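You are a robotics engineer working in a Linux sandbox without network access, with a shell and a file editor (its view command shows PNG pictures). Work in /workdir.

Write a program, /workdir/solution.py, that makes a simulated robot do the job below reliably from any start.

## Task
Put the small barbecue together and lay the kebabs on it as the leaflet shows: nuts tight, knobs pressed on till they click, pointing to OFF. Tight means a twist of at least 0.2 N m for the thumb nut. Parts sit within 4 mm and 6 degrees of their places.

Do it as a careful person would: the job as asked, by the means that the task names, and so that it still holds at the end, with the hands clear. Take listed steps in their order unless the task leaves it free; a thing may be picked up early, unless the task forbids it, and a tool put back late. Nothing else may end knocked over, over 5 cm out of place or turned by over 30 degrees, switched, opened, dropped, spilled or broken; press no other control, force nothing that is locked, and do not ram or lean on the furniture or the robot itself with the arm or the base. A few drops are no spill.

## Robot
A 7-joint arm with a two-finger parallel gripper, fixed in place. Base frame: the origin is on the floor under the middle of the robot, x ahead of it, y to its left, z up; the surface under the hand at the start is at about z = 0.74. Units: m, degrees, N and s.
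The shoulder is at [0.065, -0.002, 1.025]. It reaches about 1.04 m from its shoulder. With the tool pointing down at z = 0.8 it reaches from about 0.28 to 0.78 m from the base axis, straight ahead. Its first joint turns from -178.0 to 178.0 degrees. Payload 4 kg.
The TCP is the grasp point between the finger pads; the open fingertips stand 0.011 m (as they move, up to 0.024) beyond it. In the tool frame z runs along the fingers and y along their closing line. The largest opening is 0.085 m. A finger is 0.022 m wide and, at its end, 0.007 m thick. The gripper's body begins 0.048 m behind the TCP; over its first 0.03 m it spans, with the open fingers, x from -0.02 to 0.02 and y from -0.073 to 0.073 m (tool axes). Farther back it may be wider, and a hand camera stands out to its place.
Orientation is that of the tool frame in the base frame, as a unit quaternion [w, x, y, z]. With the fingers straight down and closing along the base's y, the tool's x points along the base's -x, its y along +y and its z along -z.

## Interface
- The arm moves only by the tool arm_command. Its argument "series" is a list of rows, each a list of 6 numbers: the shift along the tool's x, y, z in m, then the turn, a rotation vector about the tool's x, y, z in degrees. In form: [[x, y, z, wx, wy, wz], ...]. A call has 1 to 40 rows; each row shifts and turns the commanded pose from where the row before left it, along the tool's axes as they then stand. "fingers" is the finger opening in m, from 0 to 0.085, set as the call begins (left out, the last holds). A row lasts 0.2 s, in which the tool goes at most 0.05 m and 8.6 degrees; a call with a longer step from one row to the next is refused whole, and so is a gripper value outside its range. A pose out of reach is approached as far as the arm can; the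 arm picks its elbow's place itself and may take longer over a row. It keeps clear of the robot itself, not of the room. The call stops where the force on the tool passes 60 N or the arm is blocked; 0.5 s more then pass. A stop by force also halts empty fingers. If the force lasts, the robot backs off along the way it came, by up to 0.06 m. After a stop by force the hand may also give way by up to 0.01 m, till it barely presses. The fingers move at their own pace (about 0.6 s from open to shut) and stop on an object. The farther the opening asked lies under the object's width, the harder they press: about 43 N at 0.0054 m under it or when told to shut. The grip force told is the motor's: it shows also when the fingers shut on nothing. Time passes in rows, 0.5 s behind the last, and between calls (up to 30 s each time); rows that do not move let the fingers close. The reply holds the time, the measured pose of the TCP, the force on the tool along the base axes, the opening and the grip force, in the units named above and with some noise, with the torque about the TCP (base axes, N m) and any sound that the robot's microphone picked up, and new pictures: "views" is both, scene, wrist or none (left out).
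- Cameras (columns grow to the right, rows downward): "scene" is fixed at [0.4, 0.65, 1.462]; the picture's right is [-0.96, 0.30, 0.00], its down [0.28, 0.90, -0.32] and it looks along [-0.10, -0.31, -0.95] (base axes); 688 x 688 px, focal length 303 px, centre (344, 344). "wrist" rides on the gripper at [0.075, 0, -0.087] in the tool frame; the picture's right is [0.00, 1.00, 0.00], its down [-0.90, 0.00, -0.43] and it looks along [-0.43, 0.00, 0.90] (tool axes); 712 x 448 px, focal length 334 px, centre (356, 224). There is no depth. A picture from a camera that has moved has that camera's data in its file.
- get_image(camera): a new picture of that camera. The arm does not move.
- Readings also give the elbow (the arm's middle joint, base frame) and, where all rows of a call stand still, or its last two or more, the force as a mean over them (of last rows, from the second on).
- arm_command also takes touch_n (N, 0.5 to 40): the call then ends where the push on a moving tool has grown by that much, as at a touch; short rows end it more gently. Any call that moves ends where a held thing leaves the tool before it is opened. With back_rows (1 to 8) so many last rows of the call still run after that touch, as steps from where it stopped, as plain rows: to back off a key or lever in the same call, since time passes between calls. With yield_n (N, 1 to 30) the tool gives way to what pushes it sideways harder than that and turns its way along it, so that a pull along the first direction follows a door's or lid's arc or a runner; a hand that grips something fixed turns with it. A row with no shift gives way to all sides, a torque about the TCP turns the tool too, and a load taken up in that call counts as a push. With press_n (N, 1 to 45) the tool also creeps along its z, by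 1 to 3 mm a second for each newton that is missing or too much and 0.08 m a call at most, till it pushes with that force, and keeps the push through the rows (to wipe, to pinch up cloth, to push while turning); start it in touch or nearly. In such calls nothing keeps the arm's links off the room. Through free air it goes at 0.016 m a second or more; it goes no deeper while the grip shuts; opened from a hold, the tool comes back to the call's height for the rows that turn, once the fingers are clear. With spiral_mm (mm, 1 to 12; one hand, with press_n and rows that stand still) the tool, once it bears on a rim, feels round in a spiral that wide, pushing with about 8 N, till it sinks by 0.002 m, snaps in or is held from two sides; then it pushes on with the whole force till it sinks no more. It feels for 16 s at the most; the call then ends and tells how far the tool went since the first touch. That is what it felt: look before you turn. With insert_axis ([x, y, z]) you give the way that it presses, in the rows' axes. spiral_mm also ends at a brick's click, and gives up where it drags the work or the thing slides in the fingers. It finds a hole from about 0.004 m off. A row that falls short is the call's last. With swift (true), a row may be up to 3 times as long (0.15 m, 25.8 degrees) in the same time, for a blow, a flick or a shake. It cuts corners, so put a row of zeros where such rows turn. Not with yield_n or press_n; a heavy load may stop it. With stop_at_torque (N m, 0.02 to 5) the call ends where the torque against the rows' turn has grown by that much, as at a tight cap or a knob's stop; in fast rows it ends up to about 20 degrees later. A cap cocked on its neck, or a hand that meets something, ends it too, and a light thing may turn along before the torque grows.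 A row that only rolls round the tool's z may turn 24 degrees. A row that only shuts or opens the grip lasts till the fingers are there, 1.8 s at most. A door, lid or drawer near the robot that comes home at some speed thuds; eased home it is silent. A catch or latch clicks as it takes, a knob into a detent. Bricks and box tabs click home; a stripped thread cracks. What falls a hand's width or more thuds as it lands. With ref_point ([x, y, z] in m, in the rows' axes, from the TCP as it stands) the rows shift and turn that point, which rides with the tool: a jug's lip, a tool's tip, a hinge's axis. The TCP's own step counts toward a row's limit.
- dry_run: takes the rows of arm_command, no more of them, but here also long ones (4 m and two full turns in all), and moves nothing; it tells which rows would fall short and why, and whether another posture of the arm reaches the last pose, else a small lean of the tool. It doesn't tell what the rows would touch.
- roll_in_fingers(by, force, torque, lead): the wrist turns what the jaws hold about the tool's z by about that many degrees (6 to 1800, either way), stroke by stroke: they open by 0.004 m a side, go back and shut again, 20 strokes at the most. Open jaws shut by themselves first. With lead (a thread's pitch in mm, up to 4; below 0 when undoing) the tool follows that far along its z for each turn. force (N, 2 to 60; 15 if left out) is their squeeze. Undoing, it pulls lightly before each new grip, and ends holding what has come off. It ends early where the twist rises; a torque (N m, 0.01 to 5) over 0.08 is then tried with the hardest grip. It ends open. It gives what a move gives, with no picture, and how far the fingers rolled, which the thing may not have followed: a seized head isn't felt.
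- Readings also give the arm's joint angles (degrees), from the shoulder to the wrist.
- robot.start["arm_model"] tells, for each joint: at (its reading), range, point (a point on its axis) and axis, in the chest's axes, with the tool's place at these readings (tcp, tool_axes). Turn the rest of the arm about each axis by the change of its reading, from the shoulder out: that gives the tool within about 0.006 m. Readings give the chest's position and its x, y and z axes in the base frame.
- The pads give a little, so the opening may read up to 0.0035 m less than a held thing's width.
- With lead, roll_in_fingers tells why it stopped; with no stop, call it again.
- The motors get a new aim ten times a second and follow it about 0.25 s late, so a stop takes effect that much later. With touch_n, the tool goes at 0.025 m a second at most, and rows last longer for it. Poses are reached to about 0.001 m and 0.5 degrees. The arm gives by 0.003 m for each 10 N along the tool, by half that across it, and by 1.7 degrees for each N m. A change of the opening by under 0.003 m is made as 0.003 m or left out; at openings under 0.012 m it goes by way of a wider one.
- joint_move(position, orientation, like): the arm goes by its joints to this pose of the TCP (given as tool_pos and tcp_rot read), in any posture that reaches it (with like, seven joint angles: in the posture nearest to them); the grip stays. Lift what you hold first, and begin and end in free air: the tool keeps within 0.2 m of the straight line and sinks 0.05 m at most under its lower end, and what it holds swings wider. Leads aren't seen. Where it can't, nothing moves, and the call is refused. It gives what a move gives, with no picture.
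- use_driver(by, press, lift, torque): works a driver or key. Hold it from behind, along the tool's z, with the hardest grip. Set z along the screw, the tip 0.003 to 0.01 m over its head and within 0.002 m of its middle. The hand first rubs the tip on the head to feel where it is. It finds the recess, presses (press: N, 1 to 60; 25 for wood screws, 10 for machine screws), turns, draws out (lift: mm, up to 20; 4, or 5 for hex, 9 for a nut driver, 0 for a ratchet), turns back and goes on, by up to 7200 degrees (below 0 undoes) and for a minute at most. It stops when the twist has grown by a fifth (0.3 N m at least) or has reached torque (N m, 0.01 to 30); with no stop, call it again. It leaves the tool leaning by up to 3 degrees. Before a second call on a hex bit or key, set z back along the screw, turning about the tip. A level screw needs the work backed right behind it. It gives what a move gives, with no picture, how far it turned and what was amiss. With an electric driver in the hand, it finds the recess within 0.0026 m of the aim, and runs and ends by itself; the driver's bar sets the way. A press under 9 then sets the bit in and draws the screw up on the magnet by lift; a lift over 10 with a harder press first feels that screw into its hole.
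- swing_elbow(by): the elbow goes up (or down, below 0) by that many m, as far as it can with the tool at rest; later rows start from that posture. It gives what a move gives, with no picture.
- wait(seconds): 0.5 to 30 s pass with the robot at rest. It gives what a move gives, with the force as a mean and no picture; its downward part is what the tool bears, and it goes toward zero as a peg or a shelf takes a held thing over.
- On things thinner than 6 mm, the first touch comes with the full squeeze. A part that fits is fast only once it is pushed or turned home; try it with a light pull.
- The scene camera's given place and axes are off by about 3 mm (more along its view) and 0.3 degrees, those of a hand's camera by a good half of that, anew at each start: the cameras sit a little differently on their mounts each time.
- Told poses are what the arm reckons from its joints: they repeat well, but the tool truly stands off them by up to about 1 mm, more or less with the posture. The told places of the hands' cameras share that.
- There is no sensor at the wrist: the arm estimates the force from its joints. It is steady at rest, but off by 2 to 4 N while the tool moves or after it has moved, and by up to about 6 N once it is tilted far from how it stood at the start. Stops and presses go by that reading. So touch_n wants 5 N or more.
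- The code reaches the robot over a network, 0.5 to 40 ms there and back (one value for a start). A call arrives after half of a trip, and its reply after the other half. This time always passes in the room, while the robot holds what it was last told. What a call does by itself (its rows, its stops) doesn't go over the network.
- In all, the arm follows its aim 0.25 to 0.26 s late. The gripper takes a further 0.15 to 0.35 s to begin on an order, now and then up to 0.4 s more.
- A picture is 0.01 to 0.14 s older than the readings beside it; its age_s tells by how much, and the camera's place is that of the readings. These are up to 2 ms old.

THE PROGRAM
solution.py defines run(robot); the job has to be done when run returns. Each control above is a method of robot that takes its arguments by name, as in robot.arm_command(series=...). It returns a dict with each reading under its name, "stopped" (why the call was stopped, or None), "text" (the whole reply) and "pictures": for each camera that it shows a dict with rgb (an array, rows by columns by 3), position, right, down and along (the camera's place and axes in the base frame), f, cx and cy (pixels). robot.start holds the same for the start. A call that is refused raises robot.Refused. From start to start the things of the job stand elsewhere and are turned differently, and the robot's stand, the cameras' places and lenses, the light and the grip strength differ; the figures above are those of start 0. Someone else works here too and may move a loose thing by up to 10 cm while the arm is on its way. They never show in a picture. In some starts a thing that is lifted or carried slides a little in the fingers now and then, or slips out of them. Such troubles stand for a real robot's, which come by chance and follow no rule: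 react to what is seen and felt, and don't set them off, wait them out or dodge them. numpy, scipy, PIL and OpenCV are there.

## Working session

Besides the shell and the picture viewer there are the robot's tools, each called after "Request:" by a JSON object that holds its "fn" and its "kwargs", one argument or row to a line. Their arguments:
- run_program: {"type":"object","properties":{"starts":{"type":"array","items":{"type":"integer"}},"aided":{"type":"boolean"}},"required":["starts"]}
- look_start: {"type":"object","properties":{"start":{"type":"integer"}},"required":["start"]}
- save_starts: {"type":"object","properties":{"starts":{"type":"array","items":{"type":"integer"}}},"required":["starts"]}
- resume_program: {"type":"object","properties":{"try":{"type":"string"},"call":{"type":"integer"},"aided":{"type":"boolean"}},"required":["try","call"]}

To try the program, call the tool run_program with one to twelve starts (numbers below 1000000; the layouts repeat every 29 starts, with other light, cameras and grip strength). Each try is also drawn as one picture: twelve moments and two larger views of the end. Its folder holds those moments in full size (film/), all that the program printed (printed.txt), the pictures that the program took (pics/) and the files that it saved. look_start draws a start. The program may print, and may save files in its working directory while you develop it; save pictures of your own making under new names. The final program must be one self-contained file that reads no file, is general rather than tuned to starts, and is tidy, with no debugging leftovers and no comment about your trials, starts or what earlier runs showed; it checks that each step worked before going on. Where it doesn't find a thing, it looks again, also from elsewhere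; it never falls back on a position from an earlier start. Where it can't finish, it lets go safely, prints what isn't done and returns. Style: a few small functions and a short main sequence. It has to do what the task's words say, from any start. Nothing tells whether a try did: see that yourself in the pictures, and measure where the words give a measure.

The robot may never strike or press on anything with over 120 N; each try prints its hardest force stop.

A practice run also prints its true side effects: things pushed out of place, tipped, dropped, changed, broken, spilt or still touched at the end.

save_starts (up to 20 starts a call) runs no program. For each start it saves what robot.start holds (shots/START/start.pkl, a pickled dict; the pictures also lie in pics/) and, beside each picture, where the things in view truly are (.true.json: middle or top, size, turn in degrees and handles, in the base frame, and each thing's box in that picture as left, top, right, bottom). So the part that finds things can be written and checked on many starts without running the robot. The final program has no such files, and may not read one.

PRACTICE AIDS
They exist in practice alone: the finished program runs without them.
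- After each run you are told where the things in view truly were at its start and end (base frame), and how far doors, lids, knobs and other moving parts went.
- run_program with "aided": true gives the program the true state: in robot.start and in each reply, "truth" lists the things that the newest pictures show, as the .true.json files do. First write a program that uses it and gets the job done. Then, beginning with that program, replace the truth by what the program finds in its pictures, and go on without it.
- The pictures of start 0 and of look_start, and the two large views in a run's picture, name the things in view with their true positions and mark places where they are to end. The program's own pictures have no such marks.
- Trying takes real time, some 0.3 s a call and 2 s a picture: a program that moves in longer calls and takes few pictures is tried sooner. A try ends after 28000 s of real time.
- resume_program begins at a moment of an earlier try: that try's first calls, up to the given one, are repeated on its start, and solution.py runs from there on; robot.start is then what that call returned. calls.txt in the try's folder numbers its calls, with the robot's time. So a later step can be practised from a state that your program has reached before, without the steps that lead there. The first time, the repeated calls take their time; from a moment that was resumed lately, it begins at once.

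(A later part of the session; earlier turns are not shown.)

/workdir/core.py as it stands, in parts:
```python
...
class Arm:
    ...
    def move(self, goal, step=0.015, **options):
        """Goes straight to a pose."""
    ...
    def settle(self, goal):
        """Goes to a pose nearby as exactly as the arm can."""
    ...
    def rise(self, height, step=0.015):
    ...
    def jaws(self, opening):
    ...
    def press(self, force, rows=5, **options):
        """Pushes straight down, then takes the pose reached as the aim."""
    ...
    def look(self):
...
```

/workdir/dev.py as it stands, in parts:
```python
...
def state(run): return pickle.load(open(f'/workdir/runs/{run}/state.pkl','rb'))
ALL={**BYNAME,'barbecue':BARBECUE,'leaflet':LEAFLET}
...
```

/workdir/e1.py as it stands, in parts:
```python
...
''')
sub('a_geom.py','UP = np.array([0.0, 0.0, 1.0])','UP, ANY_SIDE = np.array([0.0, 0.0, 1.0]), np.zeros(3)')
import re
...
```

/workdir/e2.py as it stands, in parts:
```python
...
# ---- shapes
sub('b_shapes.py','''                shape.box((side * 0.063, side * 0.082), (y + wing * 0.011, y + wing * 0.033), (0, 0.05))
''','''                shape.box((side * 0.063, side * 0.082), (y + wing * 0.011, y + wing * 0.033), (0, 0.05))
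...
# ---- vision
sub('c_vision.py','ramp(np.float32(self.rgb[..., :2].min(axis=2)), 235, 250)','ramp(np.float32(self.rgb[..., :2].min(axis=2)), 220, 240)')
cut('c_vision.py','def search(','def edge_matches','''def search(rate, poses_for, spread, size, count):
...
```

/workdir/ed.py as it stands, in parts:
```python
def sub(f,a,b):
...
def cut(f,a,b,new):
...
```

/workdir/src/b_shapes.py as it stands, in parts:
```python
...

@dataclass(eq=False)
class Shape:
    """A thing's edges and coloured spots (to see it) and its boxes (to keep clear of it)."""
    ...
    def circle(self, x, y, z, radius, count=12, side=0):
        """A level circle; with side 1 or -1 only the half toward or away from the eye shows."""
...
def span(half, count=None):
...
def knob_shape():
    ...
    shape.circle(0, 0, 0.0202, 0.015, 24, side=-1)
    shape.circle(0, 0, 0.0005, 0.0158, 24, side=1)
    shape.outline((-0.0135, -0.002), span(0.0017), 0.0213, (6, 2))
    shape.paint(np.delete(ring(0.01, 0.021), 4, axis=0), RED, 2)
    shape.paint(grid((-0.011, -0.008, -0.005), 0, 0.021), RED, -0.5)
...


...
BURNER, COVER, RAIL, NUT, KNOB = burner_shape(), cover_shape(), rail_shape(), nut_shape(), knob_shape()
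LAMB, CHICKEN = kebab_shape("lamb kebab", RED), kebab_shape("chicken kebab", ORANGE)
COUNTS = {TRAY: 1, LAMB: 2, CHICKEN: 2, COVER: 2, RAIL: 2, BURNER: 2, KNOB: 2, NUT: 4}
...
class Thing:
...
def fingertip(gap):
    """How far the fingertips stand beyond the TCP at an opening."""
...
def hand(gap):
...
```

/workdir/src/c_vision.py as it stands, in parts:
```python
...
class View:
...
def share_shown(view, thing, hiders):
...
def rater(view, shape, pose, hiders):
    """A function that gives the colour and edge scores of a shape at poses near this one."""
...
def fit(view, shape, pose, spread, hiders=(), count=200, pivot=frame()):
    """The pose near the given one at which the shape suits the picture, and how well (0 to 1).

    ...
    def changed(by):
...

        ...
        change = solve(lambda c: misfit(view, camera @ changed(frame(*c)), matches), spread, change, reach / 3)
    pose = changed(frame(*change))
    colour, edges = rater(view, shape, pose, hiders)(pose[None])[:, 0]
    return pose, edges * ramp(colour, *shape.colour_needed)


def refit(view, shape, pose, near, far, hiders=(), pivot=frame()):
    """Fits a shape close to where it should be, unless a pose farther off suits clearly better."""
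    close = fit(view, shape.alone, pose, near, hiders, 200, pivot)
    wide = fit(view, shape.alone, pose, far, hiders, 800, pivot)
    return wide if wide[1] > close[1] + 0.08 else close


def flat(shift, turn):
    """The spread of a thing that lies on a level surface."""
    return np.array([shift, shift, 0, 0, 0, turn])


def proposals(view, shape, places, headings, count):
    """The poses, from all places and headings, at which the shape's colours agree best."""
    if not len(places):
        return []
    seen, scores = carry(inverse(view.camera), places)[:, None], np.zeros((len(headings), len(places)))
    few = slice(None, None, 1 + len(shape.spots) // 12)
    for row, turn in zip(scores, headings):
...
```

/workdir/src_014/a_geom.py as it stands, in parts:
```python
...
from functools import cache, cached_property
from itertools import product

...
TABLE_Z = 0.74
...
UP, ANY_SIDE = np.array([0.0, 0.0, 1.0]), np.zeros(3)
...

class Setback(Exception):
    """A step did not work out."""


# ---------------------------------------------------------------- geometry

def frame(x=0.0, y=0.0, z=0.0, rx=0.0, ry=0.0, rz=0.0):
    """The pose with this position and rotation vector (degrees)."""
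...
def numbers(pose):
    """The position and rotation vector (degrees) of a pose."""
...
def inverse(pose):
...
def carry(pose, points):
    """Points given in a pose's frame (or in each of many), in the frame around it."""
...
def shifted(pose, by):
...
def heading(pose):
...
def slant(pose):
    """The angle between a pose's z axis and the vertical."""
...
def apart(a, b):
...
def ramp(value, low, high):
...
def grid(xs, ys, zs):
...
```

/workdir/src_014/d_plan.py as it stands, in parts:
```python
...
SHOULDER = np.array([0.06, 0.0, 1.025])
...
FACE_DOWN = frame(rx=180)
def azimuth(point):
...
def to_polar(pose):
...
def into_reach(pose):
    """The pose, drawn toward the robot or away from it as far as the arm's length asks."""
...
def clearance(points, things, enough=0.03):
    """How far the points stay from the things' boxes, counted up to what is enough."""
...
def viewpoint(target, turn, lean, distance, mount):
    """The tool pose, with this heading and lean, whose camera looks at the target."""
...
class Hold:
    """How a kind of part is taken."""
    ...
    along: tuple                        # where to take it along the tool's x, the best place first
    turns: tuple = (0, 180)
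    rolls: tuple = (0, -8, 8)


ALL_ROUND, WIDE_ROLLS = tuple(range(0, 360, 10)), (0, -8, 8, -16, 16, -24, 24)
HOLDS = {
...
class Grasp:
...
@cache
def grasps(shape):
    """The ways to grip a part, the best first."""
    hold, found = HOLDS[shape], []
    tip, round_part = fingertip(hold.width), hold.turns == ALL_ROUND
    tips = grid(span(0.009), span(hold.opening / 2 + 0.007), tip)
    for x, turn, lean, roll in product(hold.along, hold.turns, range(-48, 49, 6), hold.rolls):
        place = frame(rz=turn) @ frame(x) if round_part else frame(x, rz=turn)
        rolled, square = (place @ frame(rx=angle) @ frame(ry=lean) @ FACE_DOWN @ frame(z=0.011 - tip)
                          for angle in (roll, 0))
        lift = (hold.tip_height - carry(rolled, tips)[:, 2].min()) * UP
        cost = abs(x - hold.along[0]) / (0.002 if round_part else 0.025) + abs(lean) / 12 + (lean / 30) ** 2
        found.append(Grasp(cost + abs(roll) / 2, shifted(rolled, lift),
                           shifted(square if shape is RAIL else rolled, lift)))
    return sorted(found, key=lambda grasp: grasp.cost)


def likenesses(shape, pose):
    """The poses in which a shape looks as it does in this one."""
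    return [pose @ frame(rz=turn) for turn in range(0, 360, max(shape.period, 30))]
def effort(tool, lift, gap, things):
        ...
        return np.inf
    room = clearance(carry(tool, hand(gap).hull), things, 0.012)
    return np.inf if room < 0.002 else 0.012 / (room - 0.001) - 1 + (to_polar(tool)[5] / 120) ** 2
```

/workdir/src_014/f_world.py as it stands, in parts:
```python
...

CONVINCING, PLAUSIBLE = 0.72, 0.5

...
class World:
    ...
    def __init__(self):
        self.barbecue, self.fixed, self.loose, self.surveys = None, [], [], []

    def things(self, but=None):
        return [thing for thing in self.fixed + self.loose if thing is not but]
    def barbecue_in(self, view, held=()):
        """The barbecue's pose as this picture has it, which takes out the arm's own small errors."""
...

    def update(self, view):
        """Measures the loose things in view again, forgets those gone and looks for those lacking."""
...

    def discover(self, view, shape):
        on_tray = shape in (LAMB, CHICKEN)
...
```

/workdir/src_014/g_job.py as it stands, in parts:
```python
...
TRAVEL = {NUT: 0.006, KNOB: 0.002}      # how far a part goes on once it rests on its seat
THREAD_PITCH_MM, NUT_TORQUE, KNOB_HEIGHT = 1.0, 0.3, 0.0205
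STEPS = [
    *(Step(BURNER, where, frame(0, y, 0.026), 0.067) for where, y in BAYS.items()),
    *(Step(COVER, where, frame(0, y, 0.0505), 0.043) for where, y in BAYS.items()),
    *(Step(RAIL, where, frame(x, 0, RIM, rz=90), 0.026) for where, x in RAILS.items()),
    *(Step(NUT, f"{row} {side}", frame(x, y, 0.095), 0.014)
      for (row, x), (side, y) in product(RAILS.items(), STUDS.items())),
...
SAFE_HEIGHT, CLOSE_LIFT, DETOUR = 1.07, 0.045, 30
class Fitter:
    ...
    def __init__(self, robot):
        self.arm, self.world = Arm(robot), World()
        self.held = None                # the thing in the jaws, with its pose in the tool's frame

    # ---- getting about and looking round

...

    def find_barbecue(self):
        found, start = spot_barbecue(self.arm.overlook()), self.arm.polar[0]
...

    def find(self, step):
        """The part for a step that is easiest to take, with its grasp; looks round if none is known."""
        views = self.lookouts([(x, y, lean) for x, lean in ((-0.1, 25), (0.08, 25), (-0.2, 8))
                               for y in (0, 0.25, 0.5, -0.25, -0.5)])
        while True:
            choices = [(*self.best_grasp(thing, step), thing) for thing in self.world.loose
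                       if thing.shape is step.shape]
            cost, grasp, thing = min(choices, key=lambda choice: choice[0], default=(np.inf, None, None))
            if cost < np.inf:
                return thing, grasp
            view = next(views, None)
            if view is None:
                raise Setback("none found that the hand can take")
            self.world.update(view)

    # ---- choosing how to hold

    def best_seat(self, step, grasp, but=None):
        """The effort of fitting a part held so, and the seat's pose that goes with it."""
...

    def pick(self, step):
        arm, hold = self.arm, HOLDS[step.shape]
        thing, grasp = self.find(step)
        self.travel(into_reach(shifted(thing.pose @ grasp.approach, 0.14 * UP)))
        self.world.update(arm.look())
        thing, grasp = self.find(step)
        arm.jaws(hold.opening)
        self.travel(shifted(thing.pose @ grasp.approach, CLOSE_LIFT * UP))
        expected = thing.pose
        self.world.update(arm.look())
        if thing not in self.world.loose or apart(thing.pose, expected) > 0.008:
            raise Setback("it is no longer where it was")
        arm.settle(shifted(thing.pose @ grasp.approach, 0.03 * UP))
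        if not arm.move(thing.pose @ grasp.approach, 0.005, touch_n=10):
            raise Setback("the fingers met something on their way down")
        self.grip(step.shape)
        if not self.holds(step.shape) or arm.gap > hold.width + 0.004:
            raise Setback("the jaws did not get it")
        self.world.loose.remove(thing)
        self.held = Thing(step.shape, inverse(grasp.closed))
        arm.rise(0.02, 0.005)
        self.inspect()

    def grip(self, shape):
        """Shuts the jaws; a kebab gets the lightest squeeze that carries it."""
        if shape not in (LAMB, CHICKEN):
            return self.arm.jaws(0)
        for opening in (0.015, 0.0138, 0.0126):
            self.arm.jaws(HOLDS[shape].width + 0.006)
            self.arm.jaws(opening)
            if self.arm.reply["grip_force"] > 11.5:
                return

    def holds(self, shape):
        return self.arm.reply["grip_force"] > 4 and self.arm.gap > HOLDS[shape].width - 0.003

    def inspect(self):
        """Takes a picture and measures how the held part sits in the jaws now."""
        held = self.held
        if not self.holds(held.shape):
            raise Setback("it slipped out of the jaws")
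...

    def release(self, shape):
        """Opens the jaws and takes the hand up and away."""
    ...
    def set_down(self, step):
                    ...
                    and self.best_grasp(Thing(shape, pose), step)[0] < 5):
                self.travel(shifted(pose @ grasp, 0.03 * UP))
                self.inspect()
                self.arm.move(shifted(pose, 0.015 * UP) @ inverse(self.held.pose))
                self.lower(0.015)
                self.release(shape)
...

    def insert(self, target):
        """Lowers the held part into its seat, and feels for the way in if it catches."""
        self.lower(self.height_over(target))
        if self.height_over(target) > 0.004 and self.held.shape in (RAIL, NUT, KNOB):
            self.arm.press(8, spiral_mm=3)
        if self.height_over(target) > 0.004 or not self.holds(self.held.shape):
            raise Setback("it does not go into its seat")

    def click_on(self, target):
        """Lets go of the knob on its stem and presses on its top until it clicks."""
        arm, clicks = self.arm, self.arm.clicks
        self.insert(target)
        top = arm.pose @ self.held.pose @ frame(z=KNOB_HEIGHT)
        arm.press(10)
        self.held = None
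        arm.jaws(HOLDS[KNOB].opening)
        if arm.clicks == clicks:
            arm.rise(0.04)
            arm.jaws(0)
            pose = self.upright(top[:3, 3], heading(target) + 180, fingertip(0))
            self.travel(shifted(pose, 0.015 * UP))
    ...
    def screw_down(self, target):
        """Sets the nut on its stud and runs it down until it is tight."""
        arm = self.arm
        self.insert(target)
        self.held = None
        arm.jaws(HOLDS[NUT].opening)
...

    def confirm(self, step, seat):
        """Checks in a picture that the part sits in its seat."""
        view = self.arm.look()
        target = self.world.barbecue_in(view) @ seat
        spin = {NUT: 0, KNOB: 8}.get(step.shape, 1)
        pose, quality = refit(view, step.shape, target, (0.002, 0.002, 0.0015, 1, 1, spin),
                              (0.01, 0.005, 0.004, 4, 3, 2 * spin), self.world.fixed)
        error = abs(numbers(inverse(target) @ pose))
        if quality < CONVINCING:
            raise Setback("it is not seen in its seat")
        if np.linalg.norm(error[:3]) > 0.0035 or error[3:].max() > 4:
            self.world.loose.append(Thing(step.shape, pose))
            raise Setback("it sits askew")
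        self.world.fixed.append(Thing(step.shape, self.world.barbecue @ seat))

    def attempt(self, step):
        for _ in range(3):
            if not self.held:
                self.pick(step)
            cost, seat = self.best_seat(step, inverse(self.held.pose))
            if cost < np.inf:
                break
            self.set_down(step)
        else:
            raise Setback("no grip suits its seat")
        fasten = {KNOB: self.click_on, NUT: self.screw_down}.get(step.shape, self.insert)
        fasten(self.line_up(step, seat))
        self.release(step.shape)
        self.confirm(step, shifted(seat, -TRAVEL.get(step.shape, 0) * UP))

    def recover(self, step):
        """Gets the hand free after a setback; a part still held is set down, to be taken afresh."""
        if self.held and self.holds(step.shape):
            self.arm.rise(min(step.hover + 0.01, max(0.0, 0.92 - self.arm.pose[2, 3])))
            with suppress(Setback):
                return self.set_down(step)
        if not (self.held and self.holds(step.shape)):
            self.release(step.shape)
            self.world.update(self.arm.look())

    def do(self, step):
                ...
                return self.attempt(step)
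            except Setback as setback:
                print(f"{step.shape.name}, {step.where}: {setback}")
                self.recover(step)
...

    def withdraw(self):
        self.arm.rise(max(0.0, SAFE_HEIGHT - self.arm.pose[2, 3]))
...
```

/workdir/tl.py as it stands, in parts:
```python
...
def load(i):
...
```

View /workdir/v/a.png

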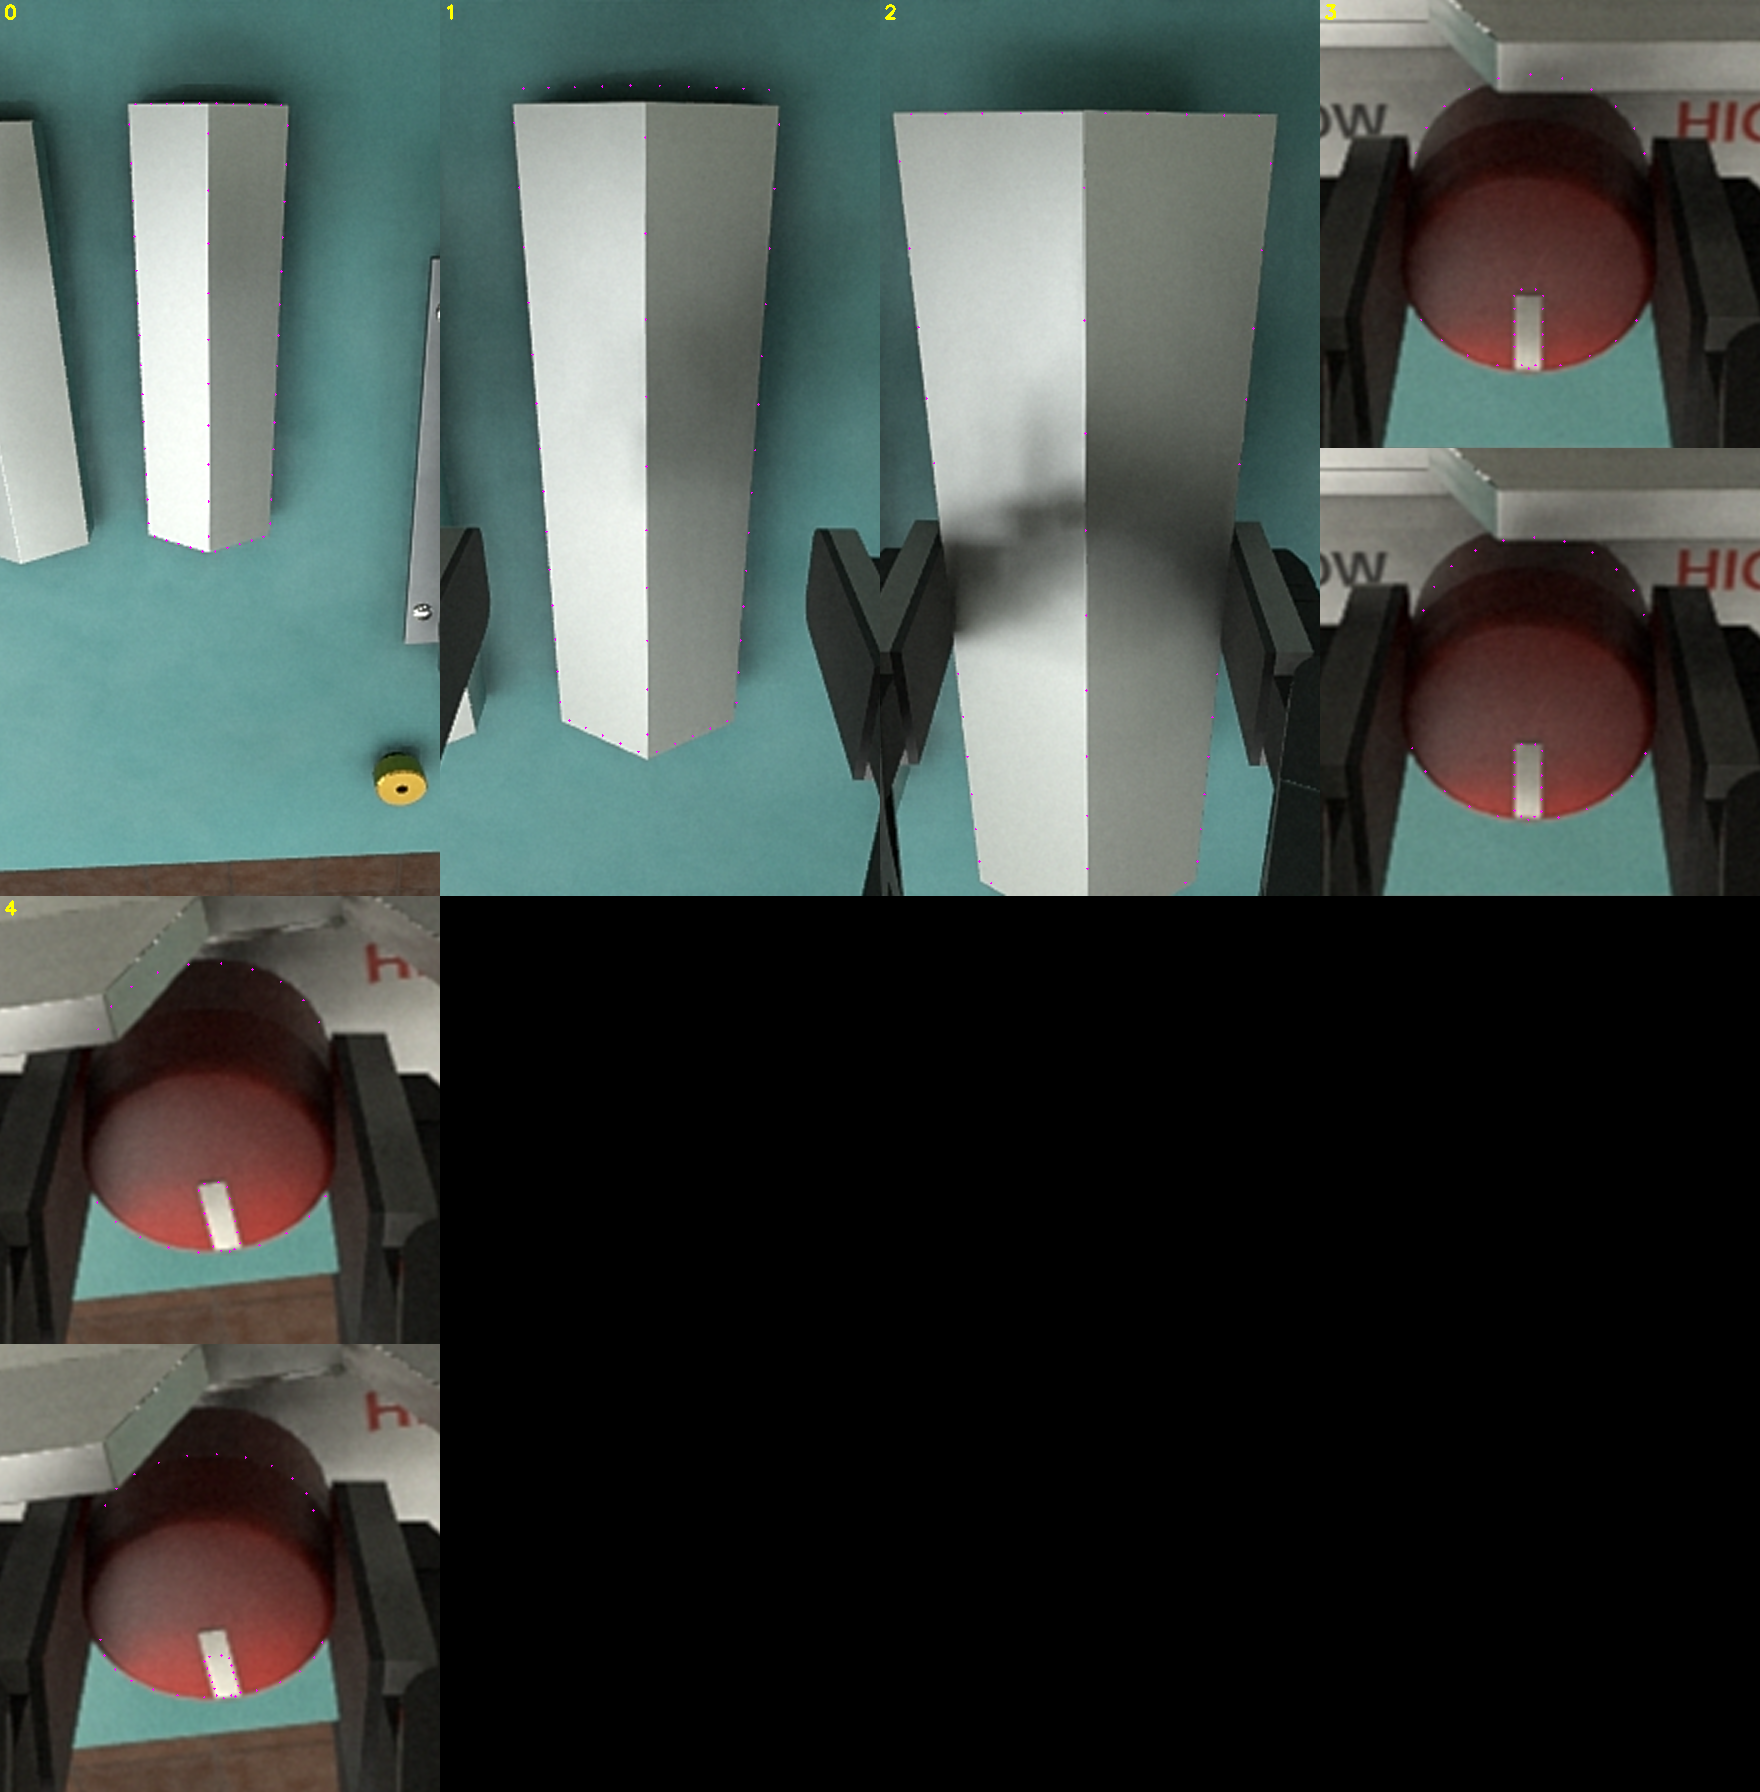

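```bash
cd /workdir && cat > e3.py <<'E'
from ed import *
sub('c_vision.py','''    pose = changed(frame(*change))
    colour, edges = rater(view, shape, pose, hiders)(pose[None])[:, 0]
    return pose, edges * ramp(colour, *shape.colour_needed)
''','''    pose = changed(frame(*change))
    colour, edges = rater(view, shape, pose, hiders)(pose[None])[:, 0]
    return pose, edges * ramp(colour, *shape.colour_needed)
''')
cut('c_vision.py','def refit(','def flat(','''def refit(view, shape, pose, near, far, hiders=(), pivot=frame()):
    """Fits a shape close to where it should be, unless a pose farther off suits clearly better.

    Gives the pose, how well it suits, and whether it is the farther one.
    """
    def merit(result, spread):
        change = numbers(inverse(pose @ pivot) @ result[0] @ pivot)
        return result[1] - 0.01 * ((change / np.maximum(spread, 1e-4)) ** 2).sum()

    close = fit(view, shape.alone, pose, near, hiders, 200, pivot)
    if merit(close, near) < 0.93:
        wide = fit(view, shape.alone, pose, far, hiders, 800, pivot)
        if merit(wide, far) > merit(close, near) + 0.07:
            return *wide, True
    return *close, False


''')
sub('b_shapes.py','''    shape.circle(0, 0, 0.0005, 0.0158, 24, side=1)
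''','''    shape.circle(0, 0, 0.0005, 0.0158, 24, side=1)
    shape.circle(0, 0, 0.021, 0.0143, 12, side=1)
''')
# ---- planning
cut('d_plan.py','ALL_ROUND, WIDE_ROLLS','@dataclass\nclass Grasp','''ALL_ROUND = tuple(range(0, 360, 10))
HOLDS = {
    BURNER: Hold(0.018, 0.03, 0.002, (0, -0.02, 0.02, -0.045, 0.045, -0.072, 0.072), 16),
    COVER: Hold(0.05, 0.06, 0.003, (0, -0.02, 0.02, -0.04, 0.04, -0.06, 0.06, -0.074, 0.074), 8),
    RAIL: Hold(0.004, 0.022, 0.0075, (0, -0.05, 0.05, -0.09, 0.09), 32),
    NUT: Hold(0.026, 0.034, 0.003, (0, -0.005, 0.005), 16, ALL_ROUND),
    KNOB: Hold(0.032, 0.041, 0.003, (0, -0.005, 0.005), 16, ALL_ROUND),
    LAMB: Hold(0.017, 0.031, 0.003, (-0.088,), 8, (180, 0)),
    CHICKEN: Hold(0.017, 0.031, 0.003, (-0.088,), 8, (180, 0)),
}


''')
sub('d_plan.py','''    turns: tuple = (0, 180)
    rolls: tuple = (0, -8, 8)
''','''    roll: int                           # how far the closing line may slope
    turns: tuple = (0, 180)
''')
cut('d_plan.py','@cache\ndef grasps','def likenesses','''@cache
def grasps(shape):
    """The ways to grip a part, the best first."""
    hold, found = HOLDS[shape], []
    tip, round_part = fingertip(hold.width), hold.turns == ALL_ROUND
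    tips = grid(span(0.009), span(hold.opening / 2 + 0.007), tip)
    for x, turn, lean, roll in product(hold.along, hold.turns, range(-54, 55, 6), range(-hold.roll, hold.roll + 1, 8)):
        place = frame(rz=turn) @ frame(x) if round_part else frame(x, rz=turn)
        leaning = frame(z=0.007) @ frame(ry=lean) @ FACE_DOWN @ frame(z=0.011 - tip)
        rolled = place @ frame(rx=roll) @ leaning
        lift = (hold.tip_height - carry(rolled, tips)[:, 2].min()) * UP
        cost = abs(x - hold.along[0]) / (0.002 if round_part else 0.025) + abs(lean) / 12 + (lean / 30) ** 2
        found.append(Grasp(cost + abs(roll) / 2, shifted(rolled, lift),
                           shifted(place @ leaning if shape is RAIL else rolled, lift)))
    return sorted(found, key=lambda grasp: grasp.cost)


''')
sub('d_plan.py','''    room = clearance(carry(tool, hand(gap).hull), things, 0.012)
    return np.inf if room < 0.002 else 0.012 / (room - 0.001) - 1 + (to_polar(tool)[5] / 120) ** 2
''','''    points = carry(tool, hand(gap).hull)
    room = clearance(points, things, 0.012)
    if room < 0.002 or points[:, 2].min() < TABLE_Z - 0.001:
        return np.inf
    return 0.012 / (room - 0.001) - 1 + (to_polar(tool)[5] / 120) ** 2
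''')
# ---- world
sub('f_world.py','''        self.barbecue, self.fixed, self.loose, self.surveys = None, [], [], []
''','''        self.barbecue, self.fixed, self.loose, self.surveys = None, [], [], []
        self.missed = []                # things that are no longer where they were last known to be
''')
cut('f_world.py','    def update(','    def discover','''    def update(self, view, wanted=None):
        """Measures the loose things in view again, forgets those gone and looks for those lacking.

        A wanted thing is forgotten unless this very picture shows it.
        """
        for thing in list(self.loose):
            hiders = self.things(but=thing)
            shown = 1 if thing is wanted else share_shown(view, thing, hiders)
            distance = apart(view.camera, thing.pose)
            if shown > 0.4 and (distance < thing.seen_from + 0.08 or thing is wanted):
                spread = self.spread(thing.shape)
                pose, quality, _ = refit(view, thing.shape, thing.pose, spread / 3, 1.5 * spread, hiders)
                if quality > PLAUSIBLE:
                    thing.pose, thing.seen_from = pose, distance
                elif shown > 0.6:
                    self.forget(thing)
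        for shape in filter(self.lacks, COUNTS):
            self.discover(view, shape)

    def forget(self, thing):
        self.loose.remove(thing)
        self.missed.append(thing)

    @staticmethod
    def spread(shape):
        return flat(0.004, {NUT: 0, KNOB: 15}.get(shape, 2.5))

''')
sub('f_world.py','CONVINCING, PLAUSIBLE = 0.72, 0.5','CONVINCING, PLAUSIBLE = 0.72, 0.55')
# ---- job
sub('g_job.py','''    def find_barbecue(self):''','''    def looks_at(self, pose, distance):
        """Views of a place from several sides."""
        point = pose[:3, 3]
        for turn, lean in ((0, 15), (70, 15), (-70, 15), (0, 40)):
            with suppress(Setback):
                self.travel(viewpoint(point, azimuth(point) + turn, lean, distance, self.arm.mount))
                yield self.arm.look()

    def find_barbecue(self):''')
cut('g_job.py','    def find(self, step)','    # ---- choosing','''    def find(self, step):
        """The part for a step that is easiest to take, with its grasp; looks round if none is known."""
        missed = [thing for thing in self.world.missed if thing.shape is step.shape][-2:]
        views = chain(*(self.looks_at(thing.pose, 0.34) for thing in reversed(missed)),
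                      self.lookouts([(x, y, lean) for x, lean in ((-0.1, 25), (0.08, 25), (-0.2, 8))
                                     for y in (0, 0.25, 0.5, -0.25, -0.5)]))
        while True:
            choices = [(*self.best_grasp(thing, step), thing) for thing in self.world.loose
                       if thing.shape is step.shape]
            cost, grasp, thing = min(choices, key=lambda choice: choice[0], default=(np.inf, None, None))
            if cost < np.inf:
                return thing, grasp
            view = next(views, None)
            if view is None:
                raise DeadEnd(f"no {step.shape.name} is found that the hand can take")
            self.world.update(view)

''')
sub('a_geom.py','''class Setback(Exception):
    """A step did not work out."""
''','''class Setback(Exception):
    """Something did not work out, but may do at another try."""


class DeadEnd(Exception):
    """The job cannot go on."""
''')
sub('a_geom.py','from itertools import product','from itertools import chain, product')
cut('g_job.py','    def pick(self, step)','    def release(','''    def pick(self, step):
        arm, world, hold = self.arm, self.world, HOLDS[step.shape]
        thing, grasp = self.find(step)
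        self.travel(into_reach(shifted(thing.pose @ grasp.approach, 0.14 * UP)))
        world.update(arm.look())
        thing, grasp = self.find(step)
        arm.jaws(hold.opening)
        self.travel(shifted(thing.pose @ grasp.approach, CLOSE_LIFT * UP))
        expected = thing.pose
        world.update(arm.look(), wanted=thing)
        if thing not in world.loose or apart(thing.pose, expected) > 0.008:
            raise Setback("it is no longer where it was")
        arm.settle(shifted(thing.pose @ grasp.approach, 0.03 * UP))
        world.forget(thing)
        if not arm.move(thing.pose @ grasp.approach, 0.005, touch_n=10):
            raise Setback("the fingers met something on their way down")
        self.grip(step.shape)
        if not self.holds(step.shape) or arm.gap > hold.width + 0.006:
            raise Setback("the jaws did not get it")
        self.held = Thing(step.shape, inverse(grasp.closed))
        self.anchor = self.held.pose
        arm.rise(0.02, 0.005)
        self.inspect()

    def grip(self, shape):
        """Shuts the jaws; a kebab gets the lightest squeeze under which it does not sag."""
        if shape not in (LAMB, CHICKEN):
            return self.arm.jaws(0)
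        opening = 0.0146
        while opening > 0.009:
            self.arm.jaws(HOLDS[shape].width + 0.006)
            self.arm.jaws(opening)
            if not 1 < self.arm.reply["grip_force"] < KEBAB_GRIP:
                return
            opening -= 0.0005 + 0.0001 * (KEBAB_GRIP - self.arm.reply["grip_force"])

    def holds(self, shape):
        return self.arm.reply["grip_force"] > 4 and self.arm.gap > HOLDS[shape].width - 0.003

    def inspect(self):
        """Takes a picture and measures how the held part sits in the jaws now."""
        held = self.held
        if not self.holds(held.shape):
            raise Setback("it slipped out of the jaws")
        view, grasp = self.arm.look(), inverse(self.anchor)
        pads = frame(*carry(grasp, (0, 0, fingertip(self.arm.gap) - 0.008)), rz=heading(grasp @ frame(rz=90)) - 90)
        spin, sag = {NUT: 0, KNOB: 10}.get(held.shape, 0.2), 3 if held.shape in (LAMB, CHICKEN) else 0.7
        pose, quality, slid = refit(view, held.shape, view.tool @ self.anchor, (0.001, 0.0007, 0.0008, 0.7, sag, spin),
                                    (0.007, 0.002, 0.005, 4, 12, 2 * spin), self.world.fixed, pads)
        if quality < PLAUSIBLE:
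            raise Setback("it is not seen in the jaws")
        held.pose = inverse(view.tool) @ pose
        if slid:
            self.anchor = held.pose
        return view

''')
sub('g_job.py','''        self.held = None                # the thing in the jaws, with its pose in the tool's frame
''','''        self.held = None                # the thing in the jaws, with its pose in the tool's frame
        self.anchor = None              # that pose when it was gripped or last slid
''')
sub('g_job.py','THREAD_PITCH_MM, NUT_TORQUE, KNOB_HEIGHT = 1.0, 0.3, 0.0205','THREAD_PITCH_MM, NUT_TORQUE, KNOB_HEIGHT, KEBAB_GRIP = 1.0, 0.3, 0.0205, 17')
sub('g_job.py','''                self.travel(shifted(pose @ grasp, 0.03 * UP))
                self.inspect()
''','''                self.travel(shifted(pose @ grasp, 0.03 * UP))
                with suppress(Setback):
                    self.inspect()
''')
cut('g_job.py','    def insert(self','    def click_on','''    def insert(self, target):
        """Lowers the held part into its seat, and feels for the way in if it catches."""
        self.lower(self.height_over(target))
        if self.height_over(target) > 0.004 and self.held.shape in (RAIL, NUT, KNOB):
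            self.arm.press(8, spiral_mm=3)
        error = abs(numbers(inverse(target) @ self.inspect().tool @ self.held.pose))
        if error[2] > 0.004 or error[3:5].max() > (8 if self.held.shape in (NUT, KNOB) else 3):
            raise Setback("it does not go into its seat")

    def put_in(self, step, seat):
        """Seats the held part, aiming a little aside if it catches; gives the seat's pose."""
        for aside in (0, 0.0012, -0.0012):
            target = self.line_up(step, seat @ frame(aside))
            with suppress(Setback):
                self.insert(target)
                return target
            self.arm.rise(step.hover)
        raise Setback("it does not go into its seat")

''')
sub('g_job.py','''        arm, clicks = self.arm, self.arm.clicks
        self.insert(target)
''','''        arm = self.arm
''')
s=open('src/g_job.py').read().replace('def click_on(self, target):','def click_on(self, target, clicks):'); open('src/g_job.py','w').write(s)
sub('g_job.py','''        """Sets the nut on its stud and runs it down until it is tight."""
        arm = self.arm
        self.insert(target)
''','''        """Runs the nut down its stud until it is tight."""
        arm = self.arm
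''')
cut('g_job.py','    def confirm(self','    def withdraw','''    def confirm(self, step, seat):
        """Checks in a picture that the part sits in its seat."""
        spin = {NUT: 0, KNOB: 8}.get(step.shape, 1)
        for view in chain([self.arm.look()], self.looks_at(self.world.barbecue @ seat, 0.22)):
            target = self.world.barbecue_in(view) @ seat
            pose, quality, _ = refit(view, step.shape, target, (0.002, 0.002, 0.001, 1, 0.7, spin),
                                     (0.01, 0.005, 0.004, 4, 3, 2 * spin), self.world.fixed)
            error = abs(numbers(inverse(target) @ pose))
            if quality > CONVINCING and np.linalg.norm(error[:3]) < 0.003 and error[3:].max() < 4:
                self.world.fixed.append(Thing(step.shape, self.world.barbecue @ seat))
                return
            if quality > CONVINCING and step.shape not in TRAVEL:
                self.world.loose.append(Thing(step.shape, pose))
                raise Setback("it sits askew")
        raise Setback("it is not seen in its seat")

    def attempt(self, step):
        for _ in range(3):
            if not self.held:
                self.pick(step)
            cost, seat = self.best_seat(step, inverse(self.held.pose))
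            if cost < np.inf:
                break
            self.set_down(step)
        else:
            raise Setback("no grip suits its seat")
        clicks = self.arm.clicks
        target = self.put_in(step, seat)
        if step.shape is KNOB:
            self.click_on(target, clicks)
        if step.shape is NUT:
            self.screw_down(target)
        self.release(step.shape)
        self.confirm(step, shifted(seat, -TRAVEL.get(step.shape, 0) * UP))

    def recover(self, step):
        """Gets the hand free after a setback; a part still held is set down, to be taken afresh."""
        if self.held and self.holds(step.shape):
            with suppress(Setback):
                return self.set_down(step)
        if self.held and not self.holds(step.shape):
            self.world.missed.append(Thing(step.shape, self.arm.pose @ self.held.pose))
            self.held = None
        if not self.held:
            self.release(step.shape)
            self.world.update(self.arm.look())

    def do(self, step):
        for _ in range(8):
            try:
                return self.attempt(step)
            except Setback as setback:
                print(f"{step.shape.name}, {step.where}: {setback}")
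                self.recover(step)
        raise DeadEnd(f"the {step.where} {step.shape.name} could not be fitted")

''')
sub('g_job.py','''    except Setback as setback:
        print(f"Stopped: {setback}. Not done:"''','''    except (Setback, DeadEnd) as trouble:
        print(f"Stopped: {trouble}. Not done:"''')
E
python3 e3.py && cat > t3.py <<'E'
# offline grasp planning on surveyed layouts
from dev import *
d,_=load(0)
for run in sys.argv[1:]:
    S=state(run); t0=time.time()
    f=Fitter(types.SimpleNamespace(start=d)); w=f.world; w.barbecue=S['barbecue']
    T=[Thing(ALL[a],p) for a,p in S['first']]; w.fixed=T[:2]; w.loose=T[2:]
    o=[]
    for st in STEPS:
        c=[(*f.best_grasp(x,st),x) for x in w.loose if x.shape is st.shape]
        if c:
            cost,g,x=min(c,key=lambda c:c[0]); w.loose.remove(x); g=g and g.approach
            if cost>3: o.append(f"{st.shape.name[:5]} r{np.hypot(*(x.pose[:2,3]-SHOULDER[:2])):.2f} c{cost:.1f}"+(f" x{g[0,3]:.2f} l{slant(g):.0f}"+(f'R{np.degrees(np.arcsin(g[2,1])):.0f}' if abs(g[2,1])>.05 else '') if g is not None else ''))
        w.fixed.append(Thing(st.shape,w.barbecue@st.seat))
    print(run[4:],round(time.time()-t0,1),' | '.join(o))
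E
python3 t3.py $(ls runs | grep 014_)
```

```text
start29 8.1 burne r0.54 c7.9 x0.00 l8R8 | flame r0.76 c3.5 x-0.02 l6 | skewe r0.58 c4.1 x0.00 l0 | thumb r0.47 c3.2 x-0.00 l6 | gas k r0.43 c3.4 x0.00 l0
start34 53.6 skewe r0.74 c6.0 x-0.00 l12 | skewe r0.83 c9.2 x-0.05 l18 | thumb r0.59 c8.2 x0.00 l18 | thumb r0.37 c19.4 x-0.01 l20R-8 | gas k r0.36 c3.2 x0.00 l0
start38 23.6 skewe r0.58 c4.1 x0.00 l0 | skewe r0.67 c4.2 x0.00 l0 | thumb r0.66 c4.5 x-0.00 l0 | gas k r0.32 c27.7 x-0.01 l24R-16
start40 55.5 flame r0.67 c7.3 x-0.00 l8R8 | skewe r0.60 c3.9 x0.00 l0 | skewe r0.66 c3.9 x-0.00 l0 | thumb r0.35 c11.7 x-0.00 l42 | gas k r0.72 c40.7 x-0.00 l8R8 | lamb  r0.77 c4.7 x-0.09 l18 | chick r0.82 c10.0 x-0.09 l25R8
start41 94.7 flame r0.81 c4.8 x0.00 l24 | skewe r0.68 c4.1 x-0.00 l0 | skewe r0.79 c10.4 x0.00 l16R-16 | thumb r0.73 c10.2 x-0.00 l6 | thumb r0.59 c14.3 x0.00 l24 | thumb r0.47 c14.6 x0.00 l12 | gas k r0.36 c3.2 x0.00 l0 | gas k r0.60 c6.8 x0.00 l8R-8
start43 59.3 skewe r0.66 c4.0 x0.00 l0 | skewe r0.52 c4.0 x0.00 l0 | thumb r0.39 cinf | gas k r0.50 c3.5 x0.00 l0 | lamb  r0.67 c10.6 x-0.09 l8R-8 | chick r0.80 c4.7 x-0.09 l18
start44 6.2 flame r0.59 c35.7 x0.08 l6 | skewe r0.66 c4.2 x0.00 l0 | skewe r0.74 c4.9 x-0.00 l6 | thumb r0.81 c4.3 x-0.00 l18 | gas k r0.33 c6.4 x-0.00 l0
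start45 21.0 flame r0.54 c4.6 x-0.04 l6 | skewe r0.59 c4.3 x-0.00 l0 | skewe r0.67 c4.6 x-0.00 l0 | thumb r0.27 c6.1 x-0.00 l0 | gas k r0.22 c10.0 x0.00 l12 | gas k r0.25 c35.2 x0.00 l6
start53 32.8 skewe r0.65 c4.0 x0.00 l0 | skewe r0.67 c4.2 x0.00 l0 | thumb r0.64 c3.0 x0.00 l0 | thumb r0.62 c7.4 x-0.00 l18 | gas k r0.35 cinf
start54 23.7 burne r0.81 c10.3 x-0.01 l25R-8 | flame r0.69 c6.2 x-0.04 l6 | skewe r0.71 c4.1 x0.00 l0 | skewe r0.74 c5.0 x-0.00 l6 | thumb r0.38 c4.8 x-0.00 l0 | gas k r0.67 c32.2 x0.00 l6
start55 13.2 flame r0.90 c16.9 x0.03 l49R-8 | flame r0.69 c39.5 x-0.08 l30 | skewe r0.86 c17.6 x0.04 l49R-8 | skewe r0.90 c21.1 x0.00 l34R-32 | thumb r0.43 c4.3 x-0.00 l18 | thumb r0.45 c5.3 x-0.01 l6 | gas k r0.49 c3.2 x0.00 l6
start56 28.6 flame r0.76 c3.3 x-0.00 l12 | flame r0.67 c8.7 x-0.02 l10R8 | skewe r0.70 c4.1 x0.00 l0 | skewe r0.67 c4.1 x0.00 l0 | thumb r0.69 c3.2 x0.00 l6 | thumb r0.73 c13.0 x-0.00 l17R-16 | gas k r0.36 c17.4 x-0.01 l31R8 | lamb  r0.62 c11.1 x-0.09 l8R-8
```

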